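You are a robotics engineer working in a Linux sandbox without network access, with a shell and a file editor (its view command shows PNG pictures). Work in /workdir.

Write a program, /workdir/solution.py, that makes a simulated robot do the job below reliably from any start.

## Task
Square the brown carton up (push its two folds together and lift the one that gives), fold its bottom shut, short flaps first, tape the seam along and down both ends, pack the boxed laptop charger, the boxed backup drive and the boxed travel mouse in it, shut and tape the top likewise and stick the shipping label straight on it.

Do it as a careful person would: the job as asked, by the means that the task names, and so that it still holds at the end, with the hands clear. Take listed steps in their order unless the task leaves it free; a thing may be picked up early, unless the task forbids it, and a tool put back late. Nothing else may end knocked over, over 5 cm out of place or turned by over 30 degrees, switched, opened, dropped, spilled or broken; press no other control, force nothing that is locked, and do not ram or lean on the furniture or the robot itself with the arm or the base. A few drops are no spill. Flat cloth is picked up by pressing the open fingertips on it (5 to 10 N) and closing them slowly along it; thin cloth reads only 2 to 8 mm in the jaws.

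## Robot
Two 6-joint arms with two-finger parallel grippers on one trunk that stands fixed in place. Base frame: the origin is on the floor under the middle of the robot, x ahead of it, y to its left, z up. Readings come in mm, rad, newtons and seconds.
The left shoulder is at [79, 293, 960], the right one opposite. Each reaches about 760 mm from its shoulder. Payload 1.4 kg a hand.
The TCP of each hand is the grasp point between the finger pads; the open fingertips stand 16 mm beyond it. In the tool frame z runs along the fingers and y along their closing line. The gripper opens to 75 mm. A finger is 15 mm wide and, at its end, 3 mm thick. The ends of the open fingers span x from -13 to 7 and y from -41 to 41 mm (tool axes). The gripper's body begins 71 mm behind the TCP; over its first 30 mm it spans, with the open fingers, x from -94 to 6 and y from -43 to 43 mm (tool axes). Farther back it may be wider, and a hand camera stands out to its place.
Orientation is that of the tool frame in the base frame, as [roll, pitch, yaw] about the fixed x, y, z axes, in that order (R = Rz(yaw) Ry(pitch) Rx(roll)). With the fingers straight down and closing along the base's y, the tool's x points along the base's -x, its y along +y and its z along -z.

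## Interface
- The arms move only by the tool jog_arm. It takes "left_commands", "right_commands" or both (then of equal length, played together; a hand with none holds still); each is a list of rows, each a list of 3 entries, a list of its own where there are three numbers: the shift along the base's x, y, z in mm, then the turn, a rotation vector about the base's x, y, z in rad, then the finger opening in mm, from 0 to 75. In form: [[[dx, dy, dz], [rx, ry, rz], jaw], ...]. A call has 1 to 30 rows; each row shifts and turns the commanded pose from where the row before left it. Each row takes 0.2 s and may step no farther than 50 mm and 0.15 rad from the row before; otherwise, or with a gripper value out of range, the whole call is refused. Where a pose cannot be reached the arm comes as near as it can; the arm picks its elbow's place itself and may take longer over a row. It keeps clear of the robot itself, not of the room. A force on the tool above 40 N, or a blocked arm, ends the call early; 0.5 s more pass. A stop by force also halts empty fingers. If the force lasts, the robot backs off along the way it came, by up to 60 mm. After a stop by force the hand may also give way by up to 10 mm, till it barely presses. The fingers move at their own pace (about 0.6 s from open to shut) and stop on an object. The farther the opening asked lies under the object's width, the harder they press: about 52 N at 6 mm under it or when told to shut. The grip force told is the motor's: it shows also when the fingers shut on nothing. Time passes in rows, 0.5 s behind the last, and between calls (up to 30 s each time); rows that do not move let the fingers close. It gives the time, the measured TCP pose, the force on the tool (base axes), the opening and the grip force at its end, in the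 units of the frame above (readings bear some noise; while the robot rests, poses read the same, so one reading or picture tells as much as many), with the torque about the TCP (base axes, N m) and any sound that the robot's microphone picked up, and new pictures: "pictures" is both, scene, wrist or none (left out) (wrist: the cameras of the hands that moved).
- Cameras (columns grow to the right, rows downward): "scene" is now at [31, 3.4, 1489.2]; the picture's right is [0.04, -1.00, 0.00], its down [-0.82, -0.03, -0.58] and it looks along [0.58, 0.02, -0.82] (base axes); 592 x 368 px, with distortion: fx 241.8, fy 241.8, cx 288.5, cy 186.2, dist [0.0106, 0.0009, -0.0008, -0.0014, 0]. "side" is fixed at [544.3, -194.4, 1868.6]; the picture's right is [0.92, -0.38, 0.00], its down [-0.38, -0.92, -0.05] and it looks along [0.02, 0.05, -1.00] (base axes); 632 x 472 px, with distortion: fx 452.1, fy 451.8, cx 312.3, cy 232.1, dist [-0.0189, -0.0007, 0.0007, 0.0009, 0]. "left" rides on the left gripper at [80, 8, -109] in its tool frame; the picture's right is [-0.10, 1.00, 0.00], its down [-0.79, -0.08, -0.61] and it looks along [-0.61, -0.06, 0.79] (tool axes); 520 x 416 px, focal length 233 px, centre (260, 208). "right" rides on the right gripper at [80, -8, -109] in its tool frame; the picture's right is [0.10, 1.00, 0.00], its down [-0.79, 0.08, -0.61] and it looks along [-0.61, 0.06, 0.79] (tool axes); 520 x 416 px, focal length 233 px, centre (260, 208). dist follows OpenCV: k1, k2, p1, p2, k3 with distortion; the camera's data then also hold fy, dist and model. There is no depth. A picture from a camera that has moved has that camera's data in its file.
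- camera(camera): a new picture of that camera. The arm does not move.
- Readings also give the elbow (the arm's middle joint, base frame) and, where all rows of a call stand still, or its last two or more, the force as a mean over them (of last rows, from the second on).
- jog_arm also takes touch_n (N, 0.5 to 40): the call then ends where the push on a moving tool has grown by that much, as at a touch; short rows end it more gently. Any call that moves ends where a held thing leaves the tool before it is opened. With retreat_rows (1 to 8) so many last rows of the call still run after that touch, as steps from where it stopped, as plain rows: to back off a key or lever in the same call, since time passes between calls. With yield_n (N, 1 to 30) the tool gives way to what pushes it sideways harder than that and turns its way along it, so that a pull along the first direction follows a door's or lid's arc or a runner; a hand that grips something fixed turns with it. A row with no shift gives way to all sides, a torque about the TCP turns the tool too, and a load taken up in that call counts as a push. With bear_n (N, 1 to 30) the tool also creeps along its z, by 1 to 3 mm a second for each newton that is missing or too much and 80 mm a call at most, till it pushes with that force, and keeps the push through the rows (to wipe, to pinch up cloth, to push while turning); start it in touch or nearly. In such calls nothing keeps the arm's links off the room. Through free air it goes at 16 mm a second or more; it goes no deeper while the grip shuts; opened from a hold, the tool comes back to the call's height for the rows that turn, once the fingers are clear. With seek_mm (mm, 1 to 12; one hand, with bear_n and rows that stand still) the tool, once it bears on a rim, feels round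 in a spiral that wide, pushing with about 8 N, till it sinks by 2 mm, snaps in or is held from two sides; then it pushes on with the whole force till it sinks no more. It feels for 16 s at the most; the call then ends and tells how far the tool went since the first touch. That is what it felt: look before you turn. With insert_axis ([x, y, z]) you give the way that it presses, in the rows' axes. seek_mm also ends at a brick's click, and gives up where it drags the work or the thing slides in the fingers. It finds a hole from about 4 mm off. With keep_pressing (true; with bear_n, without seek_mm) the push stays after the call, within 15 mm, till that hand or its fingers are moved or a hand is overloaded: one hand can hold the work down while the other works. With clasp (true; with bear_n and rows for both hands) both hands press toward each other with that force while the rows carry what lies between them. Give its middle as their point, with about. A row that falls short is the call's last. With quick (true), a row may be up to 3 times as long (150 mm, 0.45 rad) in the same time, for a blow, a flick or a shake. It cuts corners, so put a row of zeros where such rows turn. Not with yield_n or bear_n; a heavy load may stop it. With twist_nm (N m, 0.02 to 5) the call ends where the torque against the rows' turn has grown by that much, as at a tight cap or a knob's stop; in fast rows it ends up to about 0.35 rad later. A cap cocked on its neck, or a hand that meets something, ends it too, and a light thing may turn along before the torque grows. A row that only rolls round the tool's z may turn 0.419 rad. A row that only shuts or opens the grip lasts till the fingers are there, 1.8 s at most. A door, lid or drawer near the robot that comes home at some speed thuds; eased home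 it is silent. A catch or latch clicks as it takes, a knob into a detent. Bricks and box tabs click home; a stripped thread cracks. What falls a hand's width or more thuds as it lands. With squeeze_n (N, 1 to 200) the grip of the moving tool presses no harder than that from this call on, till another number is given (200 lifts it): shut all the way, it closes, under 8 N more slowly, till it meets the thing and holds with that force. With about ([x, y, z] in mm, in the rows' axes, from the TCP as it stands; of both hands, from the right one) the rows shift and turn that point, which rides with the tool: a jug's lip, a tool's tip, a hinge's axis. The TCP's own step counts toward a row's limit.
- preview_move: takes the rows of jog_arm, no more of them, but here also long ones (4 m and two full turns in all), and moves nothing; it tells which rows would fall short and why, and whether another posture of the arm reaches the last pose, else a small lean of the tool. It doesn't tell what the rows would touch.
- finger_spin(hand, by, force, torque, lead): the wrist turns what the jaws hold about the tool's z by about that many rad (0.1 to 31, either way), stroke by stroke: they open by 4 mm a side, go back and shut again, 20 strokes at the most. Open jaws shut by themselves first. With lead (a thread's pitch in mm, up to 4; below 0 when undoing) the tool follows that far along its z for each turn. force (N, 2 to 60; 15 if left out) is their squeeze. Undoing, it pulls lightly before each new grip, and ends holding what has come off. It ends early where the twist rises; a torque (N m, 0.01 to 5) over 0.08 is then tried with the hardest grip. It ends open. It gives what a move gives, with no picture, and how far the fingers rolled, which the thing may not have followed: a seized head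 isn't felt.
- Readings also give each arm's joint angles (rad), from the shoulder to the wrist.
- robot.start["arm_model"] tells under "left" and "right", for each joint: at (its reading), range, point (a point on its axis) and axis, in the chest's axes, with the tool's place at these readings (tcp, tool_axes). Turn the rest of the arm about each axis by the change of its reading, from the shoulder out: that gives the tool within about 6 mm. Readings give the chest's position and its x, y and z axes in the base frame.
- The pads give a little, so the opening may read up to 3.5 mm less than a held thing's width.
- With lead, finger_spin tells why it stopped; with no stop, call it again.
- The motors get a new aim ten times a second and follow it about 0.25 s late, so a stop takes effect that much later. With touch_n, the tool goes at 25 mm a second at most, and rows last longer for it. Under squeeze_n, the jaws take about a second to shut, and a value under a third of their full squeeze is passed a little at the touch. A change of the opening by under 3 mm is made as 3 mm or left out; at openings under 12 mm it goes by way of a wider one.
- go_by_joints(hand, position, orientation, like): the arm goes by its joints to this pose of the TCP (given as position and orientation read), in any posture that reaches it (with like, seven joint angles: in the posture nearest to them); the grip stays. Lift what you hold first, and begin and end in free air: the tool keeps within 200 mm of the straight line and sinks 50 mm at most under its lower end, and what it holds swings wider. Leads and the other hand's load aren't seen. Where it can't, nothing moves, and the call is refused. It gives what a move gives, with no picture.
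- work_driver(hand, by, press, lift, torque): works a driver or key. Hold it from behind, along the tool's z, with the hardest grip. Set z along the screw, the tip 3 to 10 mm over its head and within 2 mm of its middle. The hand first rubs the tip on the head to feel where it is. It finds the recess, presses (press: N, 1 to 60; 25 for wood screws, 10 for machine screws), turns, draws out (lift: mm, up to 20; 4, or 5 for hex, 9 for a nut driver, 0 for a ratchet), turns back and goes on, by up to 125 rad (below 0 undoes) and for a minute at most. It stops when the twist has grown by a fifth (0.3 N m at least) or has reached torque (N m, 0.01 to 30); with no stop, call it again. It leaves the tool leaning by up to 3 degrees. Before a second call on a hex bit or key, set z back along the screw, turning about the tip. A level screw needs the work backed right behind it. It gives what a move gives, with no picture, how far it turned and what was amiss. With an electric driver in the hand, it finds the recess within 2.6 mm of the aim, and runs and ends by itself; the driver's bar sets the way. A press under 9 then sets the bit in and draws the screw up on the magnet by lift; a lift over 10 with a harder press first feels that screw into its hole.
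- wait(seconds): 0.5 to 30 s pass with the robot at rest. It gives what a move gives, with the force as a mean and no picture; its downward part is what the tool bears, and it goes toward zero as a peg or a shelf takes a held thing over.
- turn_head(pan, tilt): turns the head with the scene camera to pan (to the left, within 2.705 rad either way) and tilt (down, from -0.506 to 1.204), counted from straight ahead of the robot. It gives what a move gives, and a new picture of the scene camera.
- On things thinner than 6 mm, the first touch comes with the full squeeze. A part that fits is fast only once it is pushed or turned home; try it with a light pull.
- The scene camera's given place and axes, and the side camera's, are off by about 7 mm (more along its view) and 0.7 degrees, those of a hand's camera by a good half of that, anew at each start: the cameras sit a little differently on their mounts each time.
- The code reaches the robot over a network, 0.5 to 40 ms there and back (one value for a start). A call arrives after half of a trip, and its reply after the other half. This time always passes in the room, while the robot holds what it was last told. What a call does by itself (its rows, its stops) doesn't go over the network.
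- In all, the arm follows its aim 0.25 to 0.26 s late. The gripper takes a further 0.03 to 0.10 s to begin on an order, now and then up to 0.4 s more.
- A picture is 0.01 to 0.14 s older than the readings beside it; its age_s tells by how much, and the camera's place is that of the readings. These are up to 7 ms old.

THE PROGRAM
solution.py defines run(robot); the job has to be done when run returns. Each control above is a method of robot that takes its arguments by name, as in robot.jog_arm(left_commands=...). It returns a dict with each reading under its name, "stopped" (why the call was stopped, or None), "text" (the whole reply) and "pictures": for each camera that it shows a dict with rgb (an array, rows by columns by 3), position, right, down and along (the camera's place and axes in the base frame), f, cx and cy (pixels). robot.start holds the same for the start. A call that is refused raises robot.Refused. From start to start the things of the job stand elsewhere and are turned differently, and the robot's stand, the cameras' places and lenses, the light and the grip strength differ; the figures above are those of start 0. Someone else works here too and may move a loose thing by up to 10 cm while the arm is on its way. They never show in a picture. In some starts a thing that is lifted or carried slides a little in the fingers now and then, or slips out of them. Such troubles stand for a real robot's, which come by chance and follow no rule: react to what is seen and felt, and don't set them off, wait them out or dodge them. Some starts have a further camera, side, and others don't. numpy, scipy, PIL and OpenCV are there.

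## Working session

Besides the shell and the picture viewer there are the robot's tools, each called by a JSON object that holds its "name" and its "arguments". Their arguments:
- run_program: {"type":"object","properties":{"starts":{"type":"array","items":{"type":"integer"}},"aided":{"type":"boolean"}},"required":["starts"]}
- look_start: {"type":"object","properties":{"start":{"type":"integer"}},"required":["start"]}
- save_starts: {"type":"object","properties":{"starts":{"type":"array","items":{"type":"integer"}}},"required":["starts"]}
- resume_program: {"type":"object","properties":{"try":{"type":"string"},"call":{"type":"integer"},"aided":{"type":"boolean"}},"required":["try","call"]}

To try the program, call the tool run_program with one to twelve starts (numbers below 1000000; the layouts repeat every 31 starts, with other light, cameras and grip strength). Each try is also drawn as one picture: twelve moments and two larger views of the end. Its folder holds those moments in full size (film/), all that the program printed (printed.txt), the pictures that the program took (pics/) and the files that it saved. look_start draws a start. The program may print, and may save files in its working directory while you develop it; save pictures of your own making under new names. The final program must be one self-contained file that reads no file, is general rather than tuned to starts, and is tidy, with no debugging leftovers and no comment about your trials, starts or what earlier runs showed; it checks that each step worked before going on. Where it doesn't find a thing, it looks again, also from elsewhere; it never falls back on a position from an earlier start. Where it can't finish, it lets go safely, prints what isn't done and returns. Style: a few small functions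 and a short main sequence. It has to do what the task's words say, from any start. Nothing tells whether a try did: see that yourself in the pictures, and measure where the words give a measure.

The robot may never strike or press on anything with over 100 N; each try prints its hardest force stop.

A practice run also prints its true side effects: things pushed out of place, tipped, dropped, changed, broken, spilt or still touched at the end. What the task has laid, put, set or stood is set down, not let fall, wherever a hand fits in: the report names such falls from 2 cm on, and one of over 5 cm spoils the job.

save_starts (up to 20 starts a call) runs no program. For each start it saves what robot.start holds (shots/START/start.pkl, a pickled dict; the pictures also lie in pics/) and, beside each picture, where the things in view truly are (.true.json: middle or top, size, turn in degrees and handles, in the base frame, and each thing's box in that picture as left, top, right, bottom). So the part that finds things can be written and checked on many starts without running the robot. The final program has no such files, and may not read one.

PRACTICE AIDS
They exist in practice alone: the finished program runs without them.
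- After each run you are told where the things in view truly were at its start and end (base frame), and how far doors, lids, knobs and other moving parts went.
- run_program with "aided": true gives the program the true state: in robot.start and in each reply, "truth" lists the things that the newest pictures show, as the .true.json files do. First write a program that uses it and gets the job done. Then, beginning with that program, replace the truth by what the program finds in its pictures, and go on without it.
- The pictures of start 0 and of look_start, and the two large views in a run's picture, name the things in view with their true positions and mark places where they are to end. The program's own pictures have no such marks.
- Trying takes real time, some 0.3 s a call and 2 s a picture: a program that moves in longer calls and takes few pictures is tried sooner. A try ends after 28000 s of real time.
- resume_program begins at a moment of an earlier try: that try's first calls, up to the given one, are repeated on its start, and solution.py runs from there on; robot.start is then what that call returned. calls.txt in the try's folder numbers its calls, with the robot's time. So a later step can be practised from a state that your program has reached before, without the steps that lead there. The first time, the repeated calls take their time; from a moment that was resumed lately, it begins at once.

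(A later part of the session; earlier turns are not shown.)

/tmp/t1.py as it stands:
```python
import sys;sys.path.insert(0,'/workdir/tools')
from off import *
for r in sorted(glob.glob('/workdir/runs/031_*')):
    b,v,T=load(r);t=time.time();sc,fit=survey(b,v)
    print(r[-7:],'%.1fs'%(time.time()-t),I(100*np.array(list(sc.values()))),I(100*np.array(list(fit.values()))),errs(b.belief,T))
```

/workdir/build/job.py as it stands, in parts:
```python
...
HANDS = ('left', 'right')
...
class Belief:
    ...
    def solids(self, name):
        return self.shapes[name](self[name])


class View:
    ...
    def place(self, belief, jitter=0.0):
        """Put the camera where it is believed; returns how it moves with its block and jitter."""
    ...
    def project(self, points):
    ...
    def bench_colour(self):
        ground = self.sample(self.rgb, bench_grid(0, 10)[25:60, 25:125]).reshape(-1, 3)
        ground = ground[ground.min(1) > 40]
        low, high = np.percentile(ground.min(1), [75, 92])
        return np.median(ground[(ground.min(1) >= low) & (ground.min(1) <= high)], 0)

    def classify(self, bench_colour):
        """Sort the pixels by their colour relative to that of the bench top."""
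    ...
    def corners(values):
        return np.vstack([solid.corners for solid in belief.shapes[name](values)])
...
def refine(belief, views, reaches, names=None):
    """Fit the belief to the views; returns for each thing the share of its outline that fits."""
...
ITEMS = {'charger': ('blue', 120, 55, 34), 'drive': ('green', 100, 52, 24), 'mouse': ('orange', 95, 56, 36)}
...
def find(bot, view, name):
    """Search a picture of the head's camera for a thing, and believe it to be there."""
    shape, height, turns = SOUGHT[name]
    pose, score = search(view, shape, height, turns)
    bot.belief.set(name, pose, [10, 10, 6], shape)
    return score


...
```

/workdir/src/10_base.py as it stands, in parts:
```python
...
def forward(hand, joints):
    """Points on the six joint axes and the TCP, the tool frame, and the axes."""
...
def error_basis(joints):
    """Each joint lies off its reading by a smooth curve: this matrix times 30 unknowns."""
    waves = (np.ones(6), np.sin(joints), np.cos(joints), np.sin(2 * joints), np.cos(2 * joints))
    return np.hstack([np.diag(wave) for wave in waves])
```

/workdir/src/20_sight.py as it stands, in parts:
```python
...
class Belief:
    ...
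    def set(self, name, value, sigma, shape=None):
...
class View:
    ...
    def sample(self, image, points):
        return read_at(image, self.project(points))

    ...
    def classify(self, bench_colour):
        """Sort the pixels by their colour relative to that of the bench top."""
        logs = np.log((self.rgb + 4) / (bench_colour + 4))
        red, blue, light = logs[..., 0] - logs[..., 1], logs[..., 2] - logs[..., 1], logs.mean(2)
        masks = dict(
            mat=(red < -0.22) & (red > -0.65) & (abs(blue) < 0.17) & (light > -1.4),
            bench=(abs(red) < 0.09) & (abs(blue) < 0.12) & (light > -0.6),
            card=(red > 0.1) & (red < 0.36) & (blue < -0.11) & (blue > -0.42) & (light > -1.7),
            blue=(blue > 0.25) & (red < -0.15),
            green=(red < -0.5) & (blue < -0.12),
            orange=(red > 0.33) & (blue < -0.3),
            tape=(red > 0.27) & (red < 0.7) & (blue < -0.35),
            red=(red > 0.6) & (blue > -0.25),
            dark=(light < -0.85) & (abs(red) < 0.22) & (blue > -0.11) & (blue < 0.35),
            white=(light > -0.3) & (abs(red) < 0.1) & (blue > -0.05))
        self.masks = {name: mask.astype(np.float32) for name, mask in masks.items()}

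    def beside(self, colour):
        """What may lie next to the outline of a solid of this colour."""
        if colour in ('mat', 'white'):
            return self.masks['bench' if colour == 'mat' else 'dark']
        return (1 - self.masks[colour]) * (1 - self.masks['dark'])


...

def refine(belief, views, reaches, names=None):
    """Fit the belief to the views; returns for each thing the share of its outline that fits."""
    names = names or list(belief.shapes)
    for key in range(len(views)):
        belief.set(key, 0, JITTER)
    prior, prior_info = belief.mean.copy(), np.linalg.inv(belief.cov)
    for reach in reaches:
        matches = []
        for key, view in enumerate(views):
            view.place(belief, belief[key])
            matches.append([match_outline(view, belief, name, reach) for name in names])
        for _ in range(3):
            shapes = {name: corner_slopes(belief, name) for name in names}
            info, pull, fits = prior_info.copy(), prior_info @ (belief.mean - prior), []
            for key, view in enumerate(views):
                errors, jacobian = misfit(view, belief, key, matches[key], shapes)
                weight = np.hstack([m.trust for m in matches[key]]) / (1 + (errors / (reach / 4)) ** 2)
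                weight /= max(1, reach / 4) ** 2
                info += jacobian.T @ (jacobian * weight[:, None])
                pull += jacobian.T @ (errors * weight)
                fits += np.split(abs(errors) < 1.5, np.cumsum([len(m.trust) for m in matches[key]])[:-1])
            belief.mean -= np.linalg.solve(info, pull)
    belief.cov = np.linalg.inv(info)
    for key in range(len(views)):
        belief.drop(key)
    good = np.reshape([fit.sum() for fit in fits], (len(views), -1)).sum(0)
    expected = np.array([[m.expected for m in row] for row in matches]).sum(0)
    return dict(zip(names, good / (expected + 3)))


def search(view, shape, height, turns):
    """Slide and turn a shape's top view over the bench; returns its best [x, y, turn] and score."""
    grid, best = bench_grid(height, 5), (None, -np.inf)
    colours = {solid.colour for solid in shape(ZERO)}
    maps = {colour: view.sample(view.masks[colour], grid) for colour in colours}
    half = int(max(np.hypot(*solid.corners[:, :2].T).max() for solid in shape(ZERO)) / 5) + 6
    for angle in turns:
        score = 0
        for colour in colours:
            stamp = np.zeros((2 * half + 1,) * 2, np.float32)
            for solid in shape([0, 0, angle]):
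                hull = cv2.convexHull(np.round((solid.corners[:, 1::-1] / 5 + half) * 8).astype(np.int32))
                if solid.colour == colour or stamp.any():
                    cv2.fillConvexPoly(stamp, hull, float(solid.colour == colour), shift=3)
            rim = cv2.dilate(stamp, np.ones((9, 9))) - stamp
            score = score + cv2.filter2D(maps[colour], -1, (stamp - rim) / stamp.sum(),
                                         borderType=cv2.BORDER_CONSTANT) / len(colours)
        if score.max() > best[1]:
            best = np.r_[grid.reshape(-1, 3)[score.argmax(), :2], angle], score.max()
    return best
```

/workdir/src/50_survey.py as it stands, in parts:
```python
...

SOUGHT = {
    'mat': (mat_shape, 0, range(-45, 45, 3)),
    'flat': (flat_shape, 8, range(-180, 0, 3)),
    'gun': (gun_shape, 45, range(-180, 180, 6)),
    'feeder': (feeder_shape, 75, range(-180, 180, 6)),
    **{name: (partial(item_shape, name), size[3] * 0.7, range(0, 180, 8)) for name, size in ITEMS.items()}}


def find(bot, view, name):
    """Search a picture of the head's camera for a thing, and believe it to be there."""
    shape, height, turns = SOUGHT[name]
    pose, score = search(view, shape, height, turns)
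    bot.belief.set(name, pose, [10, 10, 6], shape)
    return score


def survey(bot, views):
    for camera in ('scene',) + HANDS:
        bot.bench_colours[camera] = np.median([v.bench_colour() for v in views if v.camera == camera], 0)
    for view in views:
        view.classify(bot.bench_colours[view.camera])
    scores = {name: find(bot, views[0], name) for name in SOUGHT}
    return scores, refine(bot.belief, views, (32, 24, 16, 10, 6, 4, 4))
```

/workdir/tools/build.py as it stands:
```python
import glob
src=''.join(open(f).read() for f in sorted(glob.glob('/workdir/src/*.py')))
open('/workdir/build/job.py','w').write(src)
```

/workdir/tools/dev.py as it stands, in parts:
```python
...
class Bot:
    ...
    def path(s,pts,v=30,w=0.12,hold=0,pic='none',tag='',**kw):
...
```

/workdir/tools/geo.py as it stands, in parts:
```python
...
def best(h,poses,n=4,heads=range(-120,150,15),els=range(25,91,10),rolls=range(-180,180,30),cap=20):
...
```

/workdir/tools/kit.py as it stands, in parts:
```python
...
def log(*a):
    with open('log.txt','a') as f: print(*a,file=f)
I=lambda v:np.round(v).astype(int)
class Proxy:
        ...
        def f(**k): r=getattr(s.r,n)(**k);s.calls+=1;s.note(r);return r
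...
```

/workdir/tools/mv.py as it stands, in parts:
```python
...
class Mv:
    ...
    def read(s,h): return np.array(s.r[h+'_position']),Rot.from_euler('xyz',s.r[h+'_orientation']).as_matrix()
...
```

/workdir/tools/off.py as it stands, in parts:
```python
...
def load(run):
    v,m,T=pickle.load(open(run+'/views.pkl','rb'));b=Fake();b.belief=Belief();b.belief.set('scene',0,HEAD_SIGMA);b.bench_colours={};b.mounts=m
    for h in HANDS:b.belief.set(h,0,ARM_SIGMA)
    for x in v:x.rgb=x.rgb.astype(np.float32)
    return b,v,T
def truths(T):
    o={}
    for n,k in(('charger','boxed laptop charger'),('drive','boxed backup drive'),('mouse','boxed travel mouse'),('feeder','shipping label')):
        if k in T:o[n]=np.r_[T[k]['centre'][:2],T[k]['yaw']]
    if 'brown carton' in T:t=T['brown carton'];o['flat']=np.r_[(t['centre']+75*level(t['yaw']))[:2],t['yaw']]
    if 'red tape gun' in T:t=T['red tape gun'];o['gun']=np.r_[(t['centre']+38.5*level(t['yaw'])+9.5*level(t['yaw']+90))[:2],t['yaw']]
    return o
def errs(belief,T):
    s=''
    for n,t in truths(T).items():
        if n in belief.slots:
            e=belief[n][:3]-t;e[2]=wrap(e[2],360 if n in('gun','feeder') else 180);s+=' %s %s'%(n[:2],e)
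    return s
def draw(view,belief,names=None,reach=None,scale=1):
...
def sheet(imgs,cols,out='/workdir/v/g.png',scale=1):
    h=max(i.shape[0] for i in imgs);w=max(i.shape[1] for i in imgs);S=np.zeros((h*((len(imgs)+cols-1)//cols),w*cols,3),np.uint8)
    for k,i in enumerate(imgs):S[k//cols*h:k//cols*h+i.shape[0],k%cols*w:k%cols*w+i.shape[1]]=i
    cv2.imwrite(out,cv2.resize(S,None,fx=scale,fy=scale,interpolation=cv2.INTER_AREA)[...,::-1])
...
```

View /workdir/v/g.png

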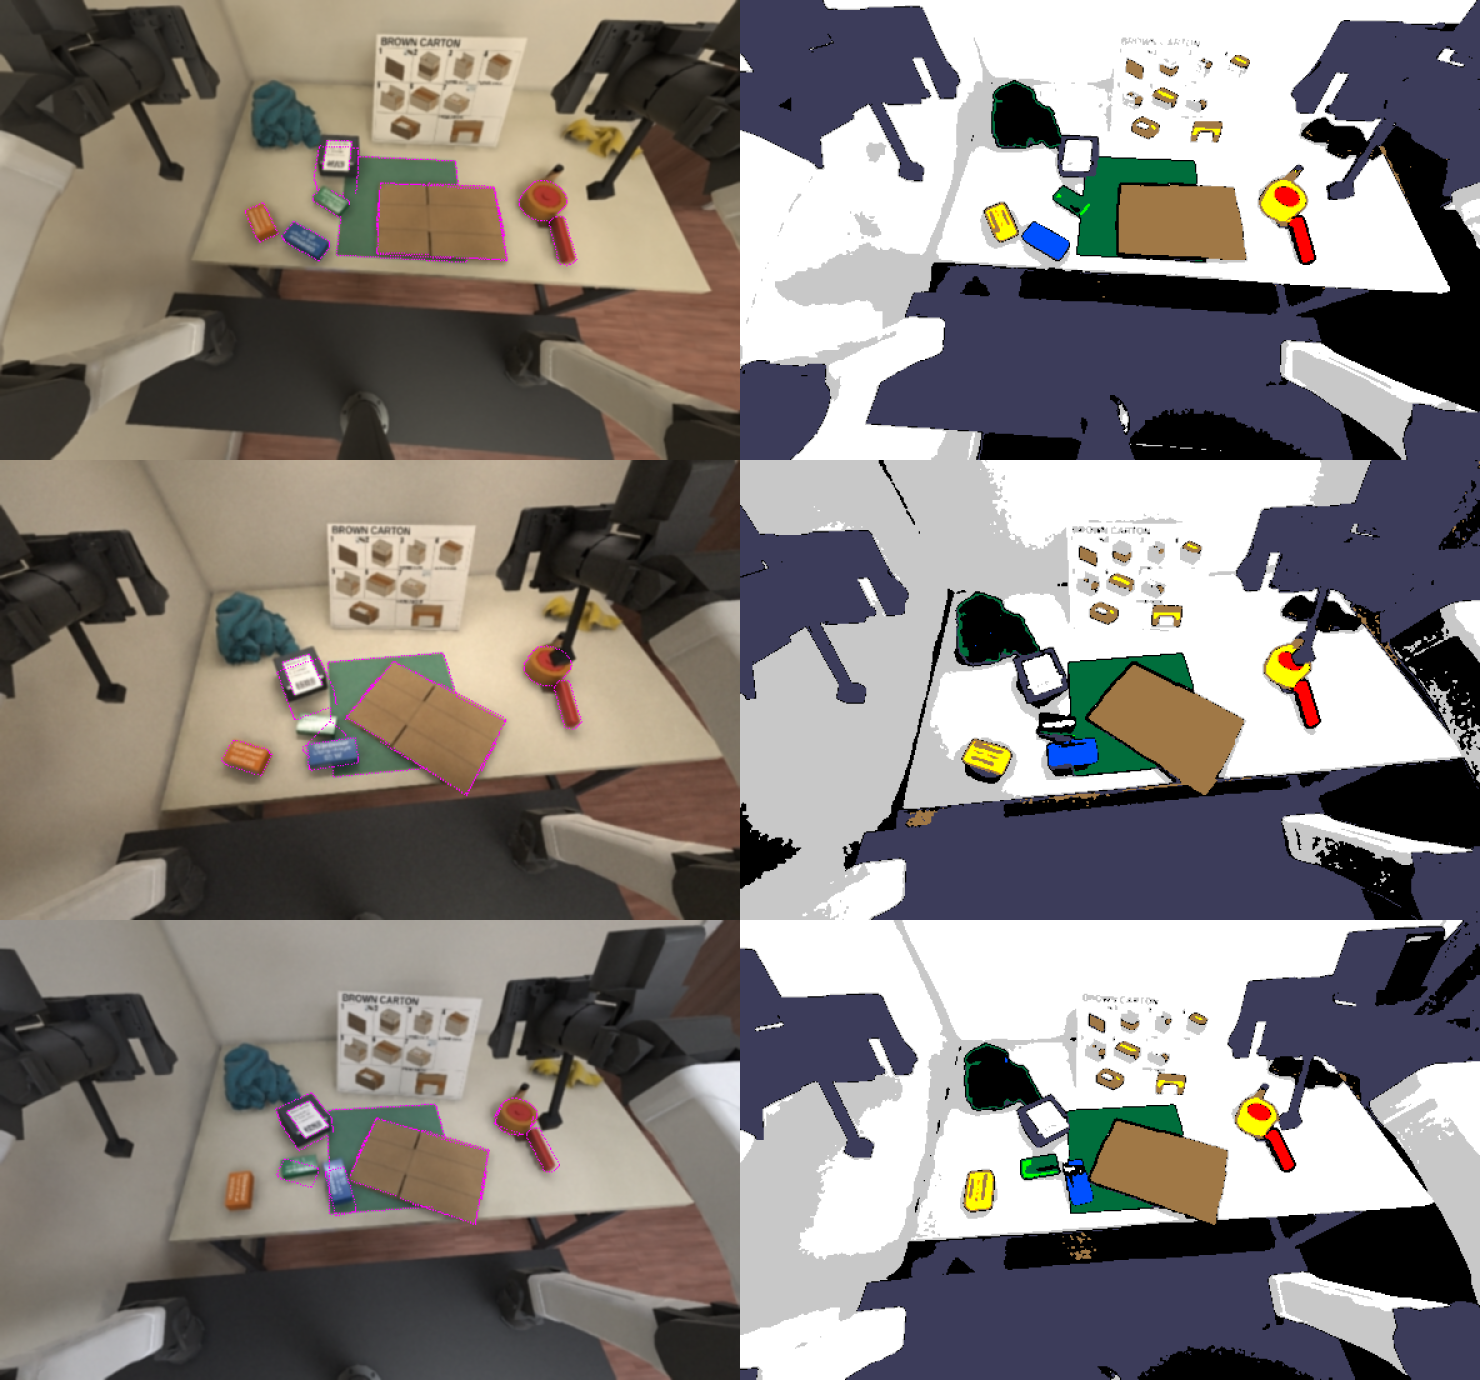

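```bash
cd /workdir; cat > /tmp/t3.py <<'E'
import sys;sys.path.insert(0,'/workdir/tools')
from off import *
import matplotlib
E
python3 /tmp/t3.py 2>&1 | tail -1
cat > /tmp/t3.py <<'E'
import sys;sys.path.insert(0,'/workdir/tools')
from off import *
out=[]
for r in sorted(glob.glob('/workdir/runs/031_*')):
    b,v,T=load(r)
    for c in('scene',)+HANDS:b.bench_colours[c]=np.median([x.bench_colour() for x in v if x.camera==c],0)
    for x in v:x.classify(b.bench_colours[x.camera])
    find(b,v[0],'mat')
    for n,t in truths(T).items():b.belief.set(n,t,[.5,.5,.4],SOUGHT[n][0])
    fit=refine(b.belief,v,(32,24,16,10,6,4,4));print(r[-7:],I(100*np.array(list(fit.values()))),list(fit))
    pickle.dump((b.belief,b.bench_colours),open(r+'/ref.pkl','wb'))
    if r.endswith('start13'): sheet([draw(x,b.belief) for x in v[1:]],6,scale=.6)
E
python3 /tmp/t3.py
```

```text
ModuleNotFoundError: No module named 'matplotlib'
_start1 [70 56 40 49 43 58 46] ['mat', 'charger', 'drive', 'mouse', 'feeder', 'flat', 'gun']
start13 [77 70 41 41 43 54 53] ['mat', 'charger', 'drive', 'mouse', 'feeder', 'flat', 'gun']
start17 [71 55 46 48 20 62 53] ['mat', 'charger', 'drive', 'mouse', 'feeder', 'flat', 'gun']
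_start2 [77 64 48 53 44 58 52] ['mat', 'charger', 'drive', 'mouse', 'feeder', 'flat', 'gun']
start22 [73 64 53 54 35 60 33] ['mat', 'charger', 'drive', 'mouse', 'feeder', 'flat', 'gun']
start27 [76 64 56 51 33 60 55] ['mat', 'charger', 'drive', 'mouse', 'feeder', 'flat', 'gun']
_start4 [68 72 47 56 41 63 52] ['mat', 'charger', 'drive', 'mouse', 'feeder', 'flat', 'gun']
_start8 [72 68 43 49 24 62 47] ['mat', 'charger', 'drive', 'mouse', 'feeder', 'flat', 'gun']
```

View /workdir/v/g.png

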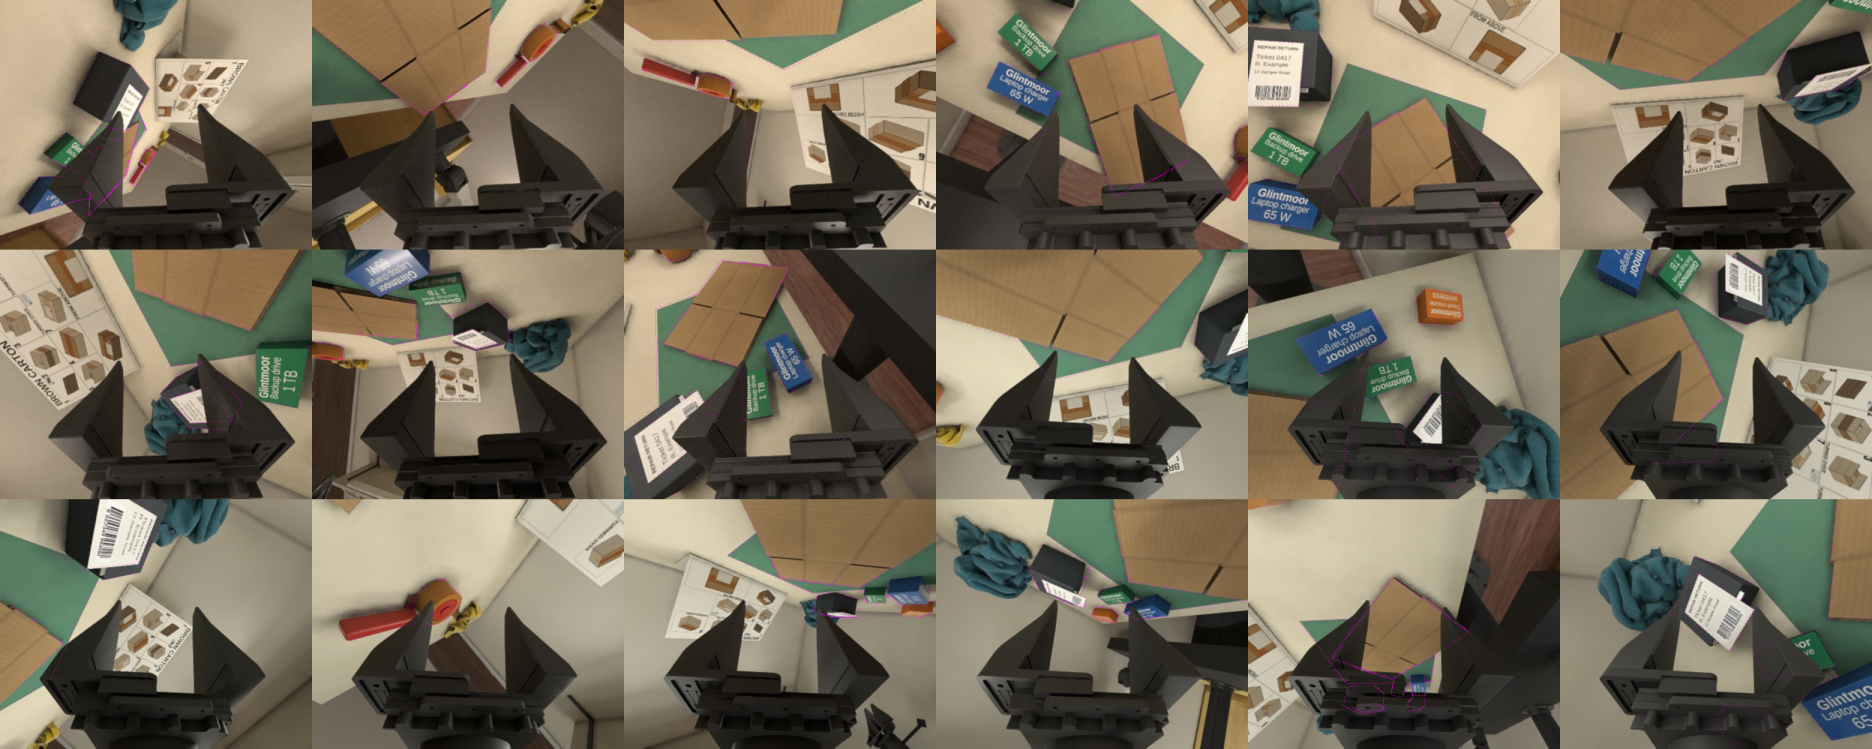

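```bash
cd /workdir; cat > /tmp/t4.py <<'E'
import sys;sys.path.insert(0,'/workdir/tools')
from off import *
D={}
for r in sorted(glob.glob('/workdir/runs/031_*')):
    b,v,T=load(r);bel,bc=pickle.load(open(r+'/ref.pkl','rb'))
    for x in v:
        x.place(bel);logs=np.log((x.rgb+4)/(bc[x.camera]+4));f=np.dstack([logs[...,0]-logs[...,1],logs[...,2]-logs[...,1],logs.mean(2)])
        H,W=f.shape[:2];lab=np.zeros((H,W),np.uint8);names=['','mat','flat','charger','drive','mouse','roll','handle','feeder','label']
        def paint(s,k):
            if ((s.corners-x.eye)@x.axes[:,2]).min()<30: return
            cv2.fillConvexPoly(lab,cv2.convexHull(I(x.project(s.corners)).astype(np.int32)),k)
        if x.camera!='scene' and ((bel.solids('flat')[0].corners-x.eye)@x.axes[:,2]).min()<30: continue
        paint(bel.solids('mat')[0],1)
        for s in bel.solids('flat'):paint(s,2)
        things=[(bel.solids(n)[0],k+3) for k,n in enumerate(ITEMS)]+[(bel.solids('gun')[0],6),(bel.solids('gun')[1],7),(bel.solids('feeder')[0],8)]
        for s,k in sorted(things,key=lambda t:-np.linalg.norm(t[0].corners.mean(0)-x.eye)):paint(s,k)
        paint(bel.solids('feeder')[1],9)
        if x.camera!='scene':lab[170:]=0
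        for k in range(1,10):
            m=cv2.erode((lab==k).astype(np.uint8),np.ones((5,5)))>0
            if m.sum()>30:D.setdefault((names[k],x.camera=='scene'),[]).append(f[m][np.random.choice(m.sum(),60)])
for k in sorted(D):
    a=np.vstack(D[k]);print(k,*[I(100*np.percentile(a[:,j],[3,15,50,85,97])) for j in range(3)])
pickle.dump(D,open('/tmp/D.pkl','wb'))
im=[]
for ax in((0,1),(0,2)):
    img=np.full((700,700,3),255,np.uint8);C=dict(mat=(0,120,120),flat=(140,90,40),charger=(0,0,255),drive=(0,220,0),mouse=(255,140,0),roll=(200,200,0),handle=(255,0,0),feeder=(0,0,0),label=(200,0,200))
    for t in np.arange(-2,2.1,.5):cv2.line(img,(int(350+t*250),0),(int(350+t*250),700),(220,220,220));cv2.line(img,(0,int((350 if ax[1]==1 else 150)-t*250)),(700,int((350 if ax[1]==1 else 150)-t*250)),(220,220,220))
    for k in sorted(D,key=lambda k:k[0] in('mat','flat')):
        for p in np.vstack(D[k])[::2]:cv2.circle(img,(int(350+250*p[0]),int((350 if ax[1]==1 else 150)-250*p[ax[1]])),0,C[k[0]],-1)
    im.append(img)
sheet(im,2)
E
python3 /tmp/t4.py
```

```text
('charger', False) [-73 -61 -46 -16  -8] [18 28 52 58 63] [-162 -134  -77  -28    5]
('charger', True) [-55 -45 -25 -13  -8] [18 27 36 52 58] [-106  -79  -39   -6   18]
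('drive', False) [-88 -81 -61 -25 -14] [-30 -26 -20  -4   3] [-173 -146  -75  -24    3]
('drive', True) [-74 -53 -33 -16  -9] [-23 -14  -5   4  10] [-127  -70  -29    0   18]
('feeder', False) [-24 -13  -9  -5   1] [-2  4 12 16 18] [-188 -166 -140  -86  -37]
('feeder', True) [-23 -13  -8  -4  -1] [ 1  5 13 16 18] [-168 -151 -107  -87  -67]
('flat', False) [14 15 17 18 19] [-24 -23 -21 -20 -17] [-75 -59 -48 -36 -26]
('flat', True) [15 16 17 18 19] [-24 -23 -21 -20 -19] [-68 -56 -49 -43 -36]
('handle', False) [36 69 84 93 98] [-14 -11  -7  -1   5] [-147 -129 -113  -66  -37]
('handle', True) [ 0 64 82 93 98] [-9 -7 -3  2  7] [-131 -110  -87  -66   -3]
('label', False) [-10  -4  -3  -2  -1] [ 5  8  9 12 13] [-23  -1  18  30  39]
('label', True) [-7 -4 -3 -2 -2] [ 7  8 10 11 12] [-23  -5  16  24  29]
('mat', False) [-43 -41 -39 -37 -34] [-10  -9  -7  -6  -5] [-99 -80 -63 -47 -38]
('mat', True) [-41 -40 -38 -36 -35] [-9 -8 -6 -5 -5] [-86 -72 -60 -50 -44]
('mouse', False) [18 29 51 56 58] [-82 -73 -59 -23  -8] [-126 -111  -75  -32   -7]
('mouse', True) [26 30 38 50 57] [-80 -60 -41 -27 -22] [-109  -78  -48  -30  -22]
('roll', False) [22 32 37 43 94] [-78 -66 -54 -25  -2] [-123 -107  -90  -58  -37]
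('roll', True) [  5  35  42  92 100] [-67 -60 -46  -1   3] [-175 -101  -82  -63  -54]
```

View /workdir/v/g.png

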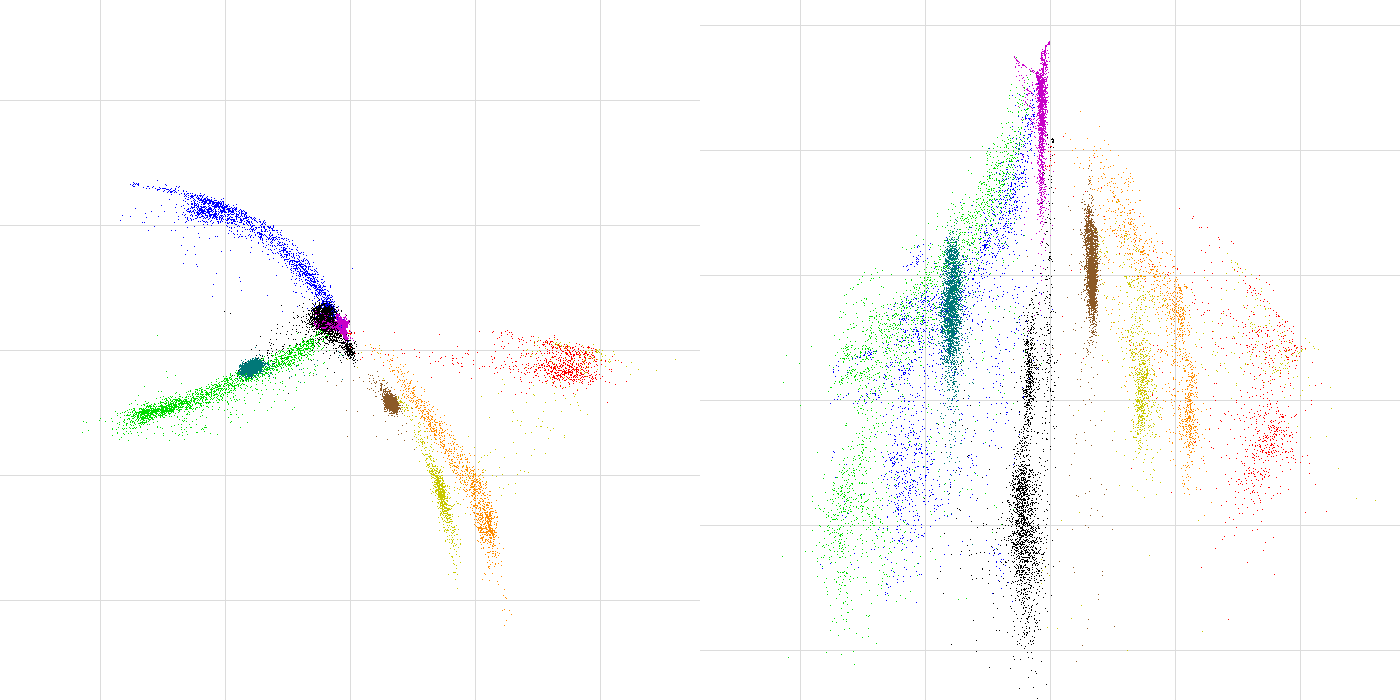

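```bash
cd /workdir; python3 - <<'E'
s=open('src/20_sight.py').read()
a=s.index("        masks = dict(");b=s.index("    def beside")
s=s[:a]+'''        off_mat, off_roll = np.hypot(red + 0.385, blue + 0.07), red - 0.13 + 0.53 * blue
        masks = dict(
            mat=(off_mat < 0.08) & (light > -1.4),
            bench=(abs(red) < 0.09) & (abs(blue) < 0.12) & (light > -0.6),
            card=(np.hypot(red - 0.17, blue + 0.21) < 0.08) & (light > -1.8),
            blue=(blue > 0.2) & (red < -0.09),
            green=(red < -0.14) & (abs(blue - 0.39 * red - 0.07) < 0.09) & (off_mat > 0.06),
            orange=(red > 0.15) & (blue < -0.6 * red) & (off_roll > 0.02 - 0.5 * np.maximum(0, blue + 0.3)),
            tape=(red > 0.25) & (blue < -0.33) & (off_roll < 0.02) & (off_roll > -0.15),
            red=(red > 0.55) & (blue > -0.25),
            dark=(light < -0.8) & (abs(red + 0.03) < 0.15) & (blue > -0.11) & (blue < 0.21),
            white=(light > -0.3) & (abs(red + 0.04) < 0.06) & (blue > 0.045))
        masks['open'] = np.ones(red.shape, bool)
        if self.joints is not None:
            blobs = cv2.connectedComponents((light < -0.6).astype(np.uint8) & masks['dark'])[1]
            hand = (blobs == np.bincount(blobs[-60:].ravel(), masks['dark'][-60:].ravel()).argmax())
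            masks['open'] = cv2.dilate(hand.astype(np.uint8), np.ones((5, 5))) == 0
        self.masks = {name: (mask & masks['open']).astype(np.float32) for name, mask in masks.items()}

'''+s[b:]
s=s.replace("cv2.connectedComponents((light < -0.6).astype(np.uint8) & masks['dark'])[1]","cv2.connectedComponents(masks['dark'].astype(np.uint8))[1]")
s=s.replace("return (1 - self.masks[colour]) * (1 - self.masks['dark'])","return self.masks['open'] * (1 - self.masks[colour]) * (1 - self.masks['dark'])")
s=s.replace('''def search(view, shape, height, turns):''','''def top_view(views, colour, grid):
    """For each grid point, the share of the pictures that show this colour there."""
    votes, voters = 0, 0.3
    for view in views:
        rays = grid - view.eye
        good = (rays @ view.axes[:, 2] > 50) & (-rays[..., 2] > 0.35 * np.linalg.norm(rays, axis=2))
        votes = votes + good * view.sample(view.masks[colour], grid)
        voters = voters + good * view.sample(view.masks['open'], grid)
    return (votes / voters).astype(np.float32)


def search(views, shape, height, turns):''')
s=s.replace("view.sample(view.masks[colour], grid) for colour in colours}","top_view(views, colour, grid) for colour in colours}")
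s=s.replace("def refine(belief, views, reaches, names=None):","def refine(belief, views, reaches, names=None, rough=False):")
s=s.replace("    belief.cov = np.linalg.inv(info)\n","    if not rough:\n        belief.cov = np.linalg.inv(info)\n")
open('src/20_sight.py','w').write(s)
s=open('src/50_survey.py').read()
a=s.index("SOUGHT = {")
s=s[:a]+'''SOUGHT = {
    'mat': (mat_shape, 0, range(-45, 45, 3)),
    'flat': (flat_shape, 8, range(-180, 0, 3)),
    'gun': (gun_shape, 48, range(-180, 180, 6)),
    'feeder': (feeder_shape, 75, range(-180, 180, 6)),
    **{name: (partial(item_shape, name), size[3] - 4, range(0, 180, 6)) for name, size in ITEMS.items()}}


def find(bot, views, name):
    """Search the pictures for a thing, and believe it to be where it shows best."""
    shape, height, turns = SOUGHT[name]
    pose, score = search(views, shape, height, turns)
    bot.belief.set(name, pose, [10, 10, 6], shape)
    return score


def survey(bot, views):
    for camera in ('scene',) + HANDS:
        bot.bench_colours[camera] = np.median([v.bench_colour() for v in views if v.camera == camera], 0)
    for view in views:
        view.classify(bot.bench_colours[view.camera])
    scores = {name: find(bot, views[:1], name) for name in ('mat', 'flat')}
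    refine(bot.belief, views, (32, 24, 16, 10, 6), rough=True)
    scores.update({name: find(bot, views, name) for name in ('gun', 'feeder', *ITEMS)})
    return scores, refine(bot.belief, views, (12, 8, 6, 4, 4))
'''
open('src/50_survey.py','w').write(s)
E
python3 tools/build.py; python3 /tmp/t1.py
```

```text
_start1 7.1s [31 72 19 58 75 59 39] [70 60 21 39 60 46 57]  ch [11.  -0.8 -0.2] dr [11.2 -2.7 -0.9] mo [12.5 -1.  -0.2] fe [10.7 -3.4 -0.4] fl [ 8.  -1.9 -0.7] gu [ 1.6 15.2  6.7]
start13 6.8s [24 71 26 55 68 63 47] [73 55 49 31 70 42 47]  ch [ 1.3 -1.6 -0.7] dr [ 2.9 -3.2 -0.9] mo [ 5.1 -0.9 -0.4] fe [ 3.  -4.5 -0.6] fl [-2.1 -2.7 -1.4] gu [-10.3  -2.   -1.5]
start17 7.0s [31 70 27 41 68 55 35] [67 64 49 10 59 52 52]  ch [  1.8 -12.7  -2.3] dr [  1.5 -17.   -2.1] mo [  6.2 -12.9  -2.2] fe [ -0.1 -22.  177.5] fl [-11.5 -15.6  -1.9] gu [-23.9 -18.   -1. ]
_start2 7.1s [25 71 29 58 72 62 38] [74 59 45 30 66 54 62]  ch [-6.5 -1.3 -0.7] dr [-5.9 -1.3 -0.8] mo [-4.8  0.2 -0.2] fe [-6.1 -2.3 -0.4] fl [-8.  -0.7 -1. ] gu [-11.5  -0.1   1.9]
start22 6.7s [20 71 17 55 61 55 31] [68 59 33 31 66 54 63]  ch [-1.4 -3.2 -0.3] dr [-3.  -4.  -0.5] mo [-0.3 -4.7 -0.5] fe [-3.4 -4.5 -0.4] fl [-3.8 -0.6 -1.2] gu [-11.1   1.3  -2.6]
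start27 6.9s [25 72 32 46 67 60 37] [75 61 52 33 66 61 61]  ch [ 0.7 11.6  1.6] dr [-0.  13.1  1.1] mo [-2.1 11.2  1.1] fe [ 0.2 15.2  1.3] fl [ 5.8 12.7  0.7] gu [10.8 17.8  2.7]
_start4 6.6s [24 72 25 59 71 61 42] [66 63 51 32 72 49 50]  ch [ 1.5  1.9 -0.3] dr [ 0.7  1.7 -0.1] mo [ 1.8  2.3 -0. ] fe [ 1.2  1.4 -0.1] fl [-1.3  0.6 -0.7] gu [-3.5  2.3  0.8]
_start8 7.1s [34 72 31 36 67 50 40] [68 62 46 11 71 52 60]  ch [-4.5 11.8  1.1] dr [-3.4 14.4  1.6] mo [-8.1 13.1  0.9] fe [  -4.1   17.8 -178. ] fl [ 3.2 13.2  0.8] gu [ 9.1 20.2 -0.2]
```

```bash
cd /workdir; cat > /tmp/t5.py <<'E'
import sys;sys.path.insert(0,'/workdir/tools')
from off import *
def tip(bel,h,q):
    p,t,_=forward(h,q+error_basis(q)@bel[h][:30]);return p[-1]+t@TIP
for r in sorted(glob.glob('/workdir/runs/031_*'))[1:6]:
    b,v,T=load(r);sc,fit=survey(b,v);B=b.belief;ref,_=pickle.load(open(r+'/ref.pkl','rb'));sg=np.sqrt(np.diag(B.cov))
    print(r[-7:],errs(B,T));print('  sig flat',sg[B.slots['flat']],'scene',B['scene'][:3],np.degrees(B['scene'][3:]),'ref',ref['scene'][:3],np.degrees(ref['scene'][3:]))
    for h in HANDS:
        print('  ',h[0],np.degrees(B[h][:6]),B[h][30:33],np.degrees(B[h][33:]),'| ref',np.degrees(ref[h][:6]),ref[h][30:33],'|curve %.2f %.2f'%(np.degrees(B[h][6:30].std()),np.degrees(ref[h][6:30].std())))
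E
python3 /tmp/t5.py; sed -n 1,48p tools/ba5.py | cut -c1-200
```

```text
start13  ch [ 1.3 -1.6 -0.7] dr [ 2.9 -3.2 -0.9] mo [ 5.1 -0.9 -0.4] fe [ 3.  -4.5 -0.6] fl [-2.1 -2.7 -1.4] gu [-10.3  -2.   -1.5]
  sig flat [0.7 0.9 0.1] scene [-9.8  7.5 -4.1] [ 0.6 -0.2 -1.7] ref [-7.6 10.7 -3.1] [ 0.2 -0.  -1. ]
   l [ 0.7 -0.1  0.6 -1.7  0.2 -1.2] [-4.7 -2.2  6.4] [0.1 0.3 0.1] | ref [ 0.3 -0.4  1.3 -1.9  0.2 -0.7] [-4.  -2.2  4.6] |curve 0.23 0.18
   r [-1.2 -0.2  1.  -0.4 -2.1 -0.3] [-5.2 -1.1 -0.1] [-0.2 -0.   0. ] | ref [-0.8  0.3  0.4 -0.4 -2.2 -0.4] [-5.5 -0.9 -0.6] |curve 0.24 0.21
start17  ch [  1.8 -12.7  -2.3] dr [  1.5 -17.   -2.1] mo [  6.2 -12.9  -2.2] fe [ -0.1 -22.  177.5] fl [-11.5 -15.6  -1.9] gu [-23.9 -18.   -1. ]
  sig flat [0.8 1.  0.1] scene [0.  2.4 3.5] [ 0.1  0.3 -1.7] ref [3.2 4.6 3.3] [-0.1  0.3  0.2]
   l [ 2.  -0.2  0.6 -2.7 -0.2 -0.5] [-1.  -2.7 -2.2] [ 0.2 -0.2  0.1] | ref [ 0.3 -1.   2.4 -3.5 -0.4 -0. ] [-0.7 -2.3 -6.4] |curve 0.24 0.22
   r [-2.  -0.3  0.8  2.3 -0.7 -4.2] [ 3.7  0.  -1.4] [ 0.1 -0.5 -0.2] | ref [-0.2  1.8 -2.   2.9 -0.8 -4.1] [2.9 0.3 0.6] |curve 0.19 0.30
_start2  ch [-6.5 -1.3 -0.7] dr [-5.9 -1.3 -0.8] mo [-4.8  0.2 -0.2] fe [-6.1 -2.3 -0.4] fl [-8.  -0.7 -1. ] gu [-11.5  -0.1   1.9]
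  sig flat [0.7 0.9 0.1] scene [-12.2   2.5  -4.6] [-0.3  0.  -0.4] ref [-6.4  1.3 -4.5] [-0.3  0.  -0.1]
   l [0.2 0.4 0.1 0.9 0.1 0.1] [ 2.7  1.4 -4.7] [-0.5 -0.1 -0. ] | ref [-0.3  1.1 -1.3  1.7  0.1  0.1] [ 2.8  1.1 -1.8] |curve 0.19 0.19
   r [ 0.4 -0.5  0.9  0.7  0.7 -1.9] [0.5 1.6 5.5] [ 0.1 -0.3 -0.1] | ref [ 0.3  0.9 -0.8  1.1  0.4 -1.9] [-0.2  1.7  6. ] |curve 0.25 0.20
start22  ch [-1.4 -3.2 -0.3] dr [-3.  -4.  -0.5] mo [-0.3 -4.7 -0.5] fe [-3.4 -4.5 -0.4] fl [-3.8 -0.6 -1.2] gu [-11.1   1.3  -2.6]
  sig flat [0.8 0.9 0.1] scene [-2.2 13.9 -3.1] [ 0.  -0.6 -0.4] ref [ 2.3 10.3 -1.8] [ 0.1 -0.5  0.3]
   l [ 1.2 -0.3  0.7 -0.9  1.7 -0.7] [ 2.  -0.4  0.3] [-0.2  0.2  0. ] | ref [ 0.8 -0.2  0.6 -0.9  1.7 -0.5] [ 1.6 -0.5  0.2] |curve 0.16 0.17
   r [ 0.4 -0.8  0.7  1.1  1.7 -0.8] [-3.6 -1.   7.8] [ 0.1  0.4 -0. ] | ref [ 0.5  0.1 -0.3  1.2  1.5 -1. ] [-4.2 -1.5  8.2] |curve 0.26 0.23
start27  ch [ 0.7 11.6  1.6] dr [-0.  13.1  1.1] mo [-2.1 11.2  1.1] fe [ 0.2 15.2  1.3] fl [ 5.8 12.7  0.7] gu [10.8 17.8  2.7]
  sig flat [0.8 1.1 0.1] scene [ 8.1 -4.9 -3.3] [ 0.3 -0.4  0.5] ref [ 5.  -2.3 -4.4] [ 0.  -0.5 -0.8]
   l [-0.2 -0.1  0.7 -0.1  2.4 -2.2] [-1.  -3.9 -1.7] [-0.4  0.1  0.2] | ref [ 0.9  0.6 -0.7  0.7  2.4 -2. ] [-1.5 -4.4  1.4] |curve 0.25 0.19
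   r [ 2.1 -1.6  1.  -2.7  1.4 -1.3] [-2.5  1.7  3.5] [-0.2 -0.4 -0.1] | ref [ 0.8 -2.6  2.7 -3.3  1.1 -1.5] [-1.3  0.4 -1.3] |curve 0.29 0.26
import sys;sys.path.insert(0,'/workdir/tools')
from dev import *
import pickle
np.set_printoptions(precision=2,linewidth=200)
def feats(c,terms):
    P,R,A=fk(c['h'],c['q']);F=[];S=[];N=[];I=np.eye(6)
    tr=(A*(np.cross(P[-1]-P[:6],c['F'])/1000+c['M'])).sum(1)
    def add(n,M,s): F.extend(M);S.extend(np.broadcast_to(s,len(M)));N.extend([n]*len(M))
    add('off',I,.04)
    if 'g' in terms: add('g',I*c['g'],[.005]*3+[.03]*3)
    if 's' in terms: add('s',I*np.tanh(c['g']/.05),.01)
    if 'r' in terms: add('r',I*tr,[.005]*3+[.02]*3)
    if 'd' in terms: add('d',I*c['dir'],.005)
    if 'c' in terms: add('c',[I[j]*(np.cross(Z,A[j])@R[:,k]) for j in(3,4,5) for k in range(3)],.02)
    if 'k' in terms: add('k',I*(c['q']-[0,.5,1.5,.5,1.57,0]),.02)
    if '1' in terms: add('sin',np.vstack([I*np.sin(c['q']),I*np.cos(c['q'])]),.02)
    if '2' in terms: add('sin2',np.vstack([I*np.sin(2*c['q']),I*np.cos(2*c['q'])]),.01)
    for k,n in zip('ABCDEF',(1.5,2.5,3,4,5,7)):
        if k in terms: add('sin'+k,np.vstack([I*np.sin(n*c['q']),I*np.cos(n*c['q'])]),.01)
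    if 'u' in terms: add('u',I*np.tanh((c['g']+tr)/.1),.01)
    if 't' in terms: add('t',I*(c['g']+tr),[.005]*3+[.02]*3)
    return np.array(F).T,np.array(S),N
def jm(c,dq,m):
    P0,R0,_=fk(c['h'],c['q']);P,R,A=fk(c['h'],c['q']+dq);dR=R@R0.T;pos=P[-1]+dR@(c['c0']['position']-P0[-1])+R@m[:3]
    return np.r_[pos-c['c0']['position'],rvec(rv(R@m[3:])@dR)],np.r_[np.cross(A,pos-P[:6]).T,A.T],np.block([[R,0*R],[0*R,R]])
def fit(s,terms,show=False):
    V,x0,so=pickle.load(open(f'/workdir/runs/009_start{s}/lin.pkl','rb'));NX=len(so)
    _,S,N=feats(V[1],terms);sa=np.r_[S,[4]*3,[.007]*3,.01 if 'f' in terms else 1e-9,.3];na=len(sa)
    sig=np.r_[so,[7]*3,[.012]*3,sa,sa];x=sig*0;x[:NX]=x0[:NX]
    for it in range(8):
        H=np.eye(len(x));g=x/sig;rs=[];cost=g@g
        for c in V:
            J=np.zeros((len(c['r']),len(x)));J[:,:NX]=c['Jo']/so;r=c['r']+J[:,:NX]@(x[:NX]-x0[:NX])
            if c['h']=='scene': d=x[NX:NX+6];J[:,NX:NX+6]=c['J']
            else:
                i=NX+6+na*(c['h']=='right');y=x[i:i+na];F,_,_=feats(c,terms);d,Jq,Jm=jm(c,F@y[:-8],y[-8:-2])
                J[:,i:i+na]=np.c_[c['J']@Jq@F,c['J']@Jm,c['jf'],r*0+1];r=r+c['jf']*y[-2]+y[-1]
            r=r+c['J']@(d-c['d']);J*=sig;w=1/(1+(r/.6)**2)/1.;H+=J.T@(J*w[:,None]);g=g+J.T@(w*r);rs.append(r)
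        x=x-sig*np.linalg.solve(H,g)
    r=np.hstack(rs)
    if show:
        print('  shapes',[(x[7*k+4:7*k+7]*z).round(1).tolist() for k,z in enumerate([[120,55,34],[100,52,24],[95,56,36],[352,243,0],[76,114,0],[360,360,0]])],'carton shift',x[21:24])
        for i in(NX+6,NX+6+na):
            y=x[i:i+na];print('  mount',y[-8:-5],np.degrees(y[-5:-2]),'f%',100*y[-2:-1],'bias',y[-1:])
            for n in dict.fromkeys(N): print('     ',n,np.degrees(y[:-8][np.array(N)==n]))
    return np.median(abs(r))
if __name__=='__main__':
    for t in sys.argv[1].split(','): print(t,['%.3f'%fit(s,t,len(sys.argv)>2) for s in(1,3,6)])
```

```bash
cd /workdir; cat > /tmp/t6.py <<'E'
import sys;sys.path.insert(0,'/workdir/tools')
from off import *
for r in sorted(glob.glob('/workdir/runs/031_*'))[2:6:3]:
    b,v,T=load(r);ref,bc=pickle.load(open(r+'/ref.pkl','rb'));B=b.belief
    for x in v:x.classify(bc[x.camera])
    for k in('scene',)+HANDS:B.mean[B.slots[k]]=ref[k]
    for n in SOUGHT:B.set(n,ref[n],[10,10,6],SOUGHT[n][0])
    for it in range(3):
        fit=refine(B,v,(6,4,4),rough=True);print(errs(B,T),I(100*np.array(list(fit.values()))))
    for k in('scene',)+HANDS:B.mean[B.slots[k]]=ref[k]
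    for n in SOUGHT:B.set(n,ref[n],[10,10,6],SOUGHT[n][0])
    fit=refine(B,v,(6,4,4),names=['mat','charger','drive','mouse','flat'],rough=True);print('few',errs(B,T))
    if 'start17' in r:sheet([draw(v[k],B,reach=4,scale=2)[:560] for k in(4,5,9,12)],2,scale=.8)
E
python3 /tmp/t6.py
```

```text
 ch [ 2.  -9.9 -1.9] dr [  1.9 -13.5  -1.6] mo [ 5.6 -9.9 -1.7] fe [ -0.3 -17.4  -1.8] fl [ -8.9 -12.4  -1.5] gu [-19.3 -14.1  -0.5] [69 64 49 20 58 51 51]
 ch [  2.3 -12.3  -2.3] dr [  2.1 -16.5  -2. ] mo [  6.7 -12.4  -2. ] fe [ -0.1 -21.2  -2.1] fl [-10.7 -15.3  -1.9] gu [-22.8 -17.4  -0.9] [69 65 50 20 59 51 51]
 ch [  2.4 -12.9  -2.4] dr [  2.2 -17.4  -2.1] mo [  7.  -13.1  -2.2] fe [ -0.  -22.2  -2.3] fl [-11.1 -16.1  -2. ] gu [-23.8 -18.2  -1. ] [69 65 50 20 58 51 52]
few  ch [ 2.1 -9.2 -2. ] dr [  1.8 -12.8  -1.7] mo [ 5.6 -9.4 -1.8] fe [-0.7 -0.8 -0.1] fl [ -8.8 -11.6  -1.5] gu [-2.2  0.3  0.9]
 ch [0.7 8.7 1.2] dr [0.3 9.6 0.7] mo [-1.1  8.4  0.7] fe [ 0.3 10.9  0.9] fl [4.  9.3 0.3] gu [ 6.6 13.7  2.6] [75 60 51 33 65 61 60]
 ch [ 0.5 10.7  1.4] dr [-0.1 11.9  1. ] mo [-1.9 10.2  0.9] fe [-0.1 13.6  1.1] fl [ 4.8 11.5  0.5] gu [ 8.8 16.5  2.9] [75 61 52 33 66 61 61]
 ch [ 0.4 11.1  1.4] dr [-0.2 12.4  1. ] mo [-2.1 10.7  1. ] fe [-0.1 14.2  1.1] fl [ 4.9 12.   0.6] gu [ 9.3 16.7  2.9] [75 60 52 33 66 61 60]
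few  ch [0.7 9.3 1.2] dr [ 0.2 10.2  0.7] mo [-1.1  8.9  0.7] fe [-0.1  0.2  0.2] fl [ 3.8 10.1  0.3] gu [-0.8  0.4  0.5]
```

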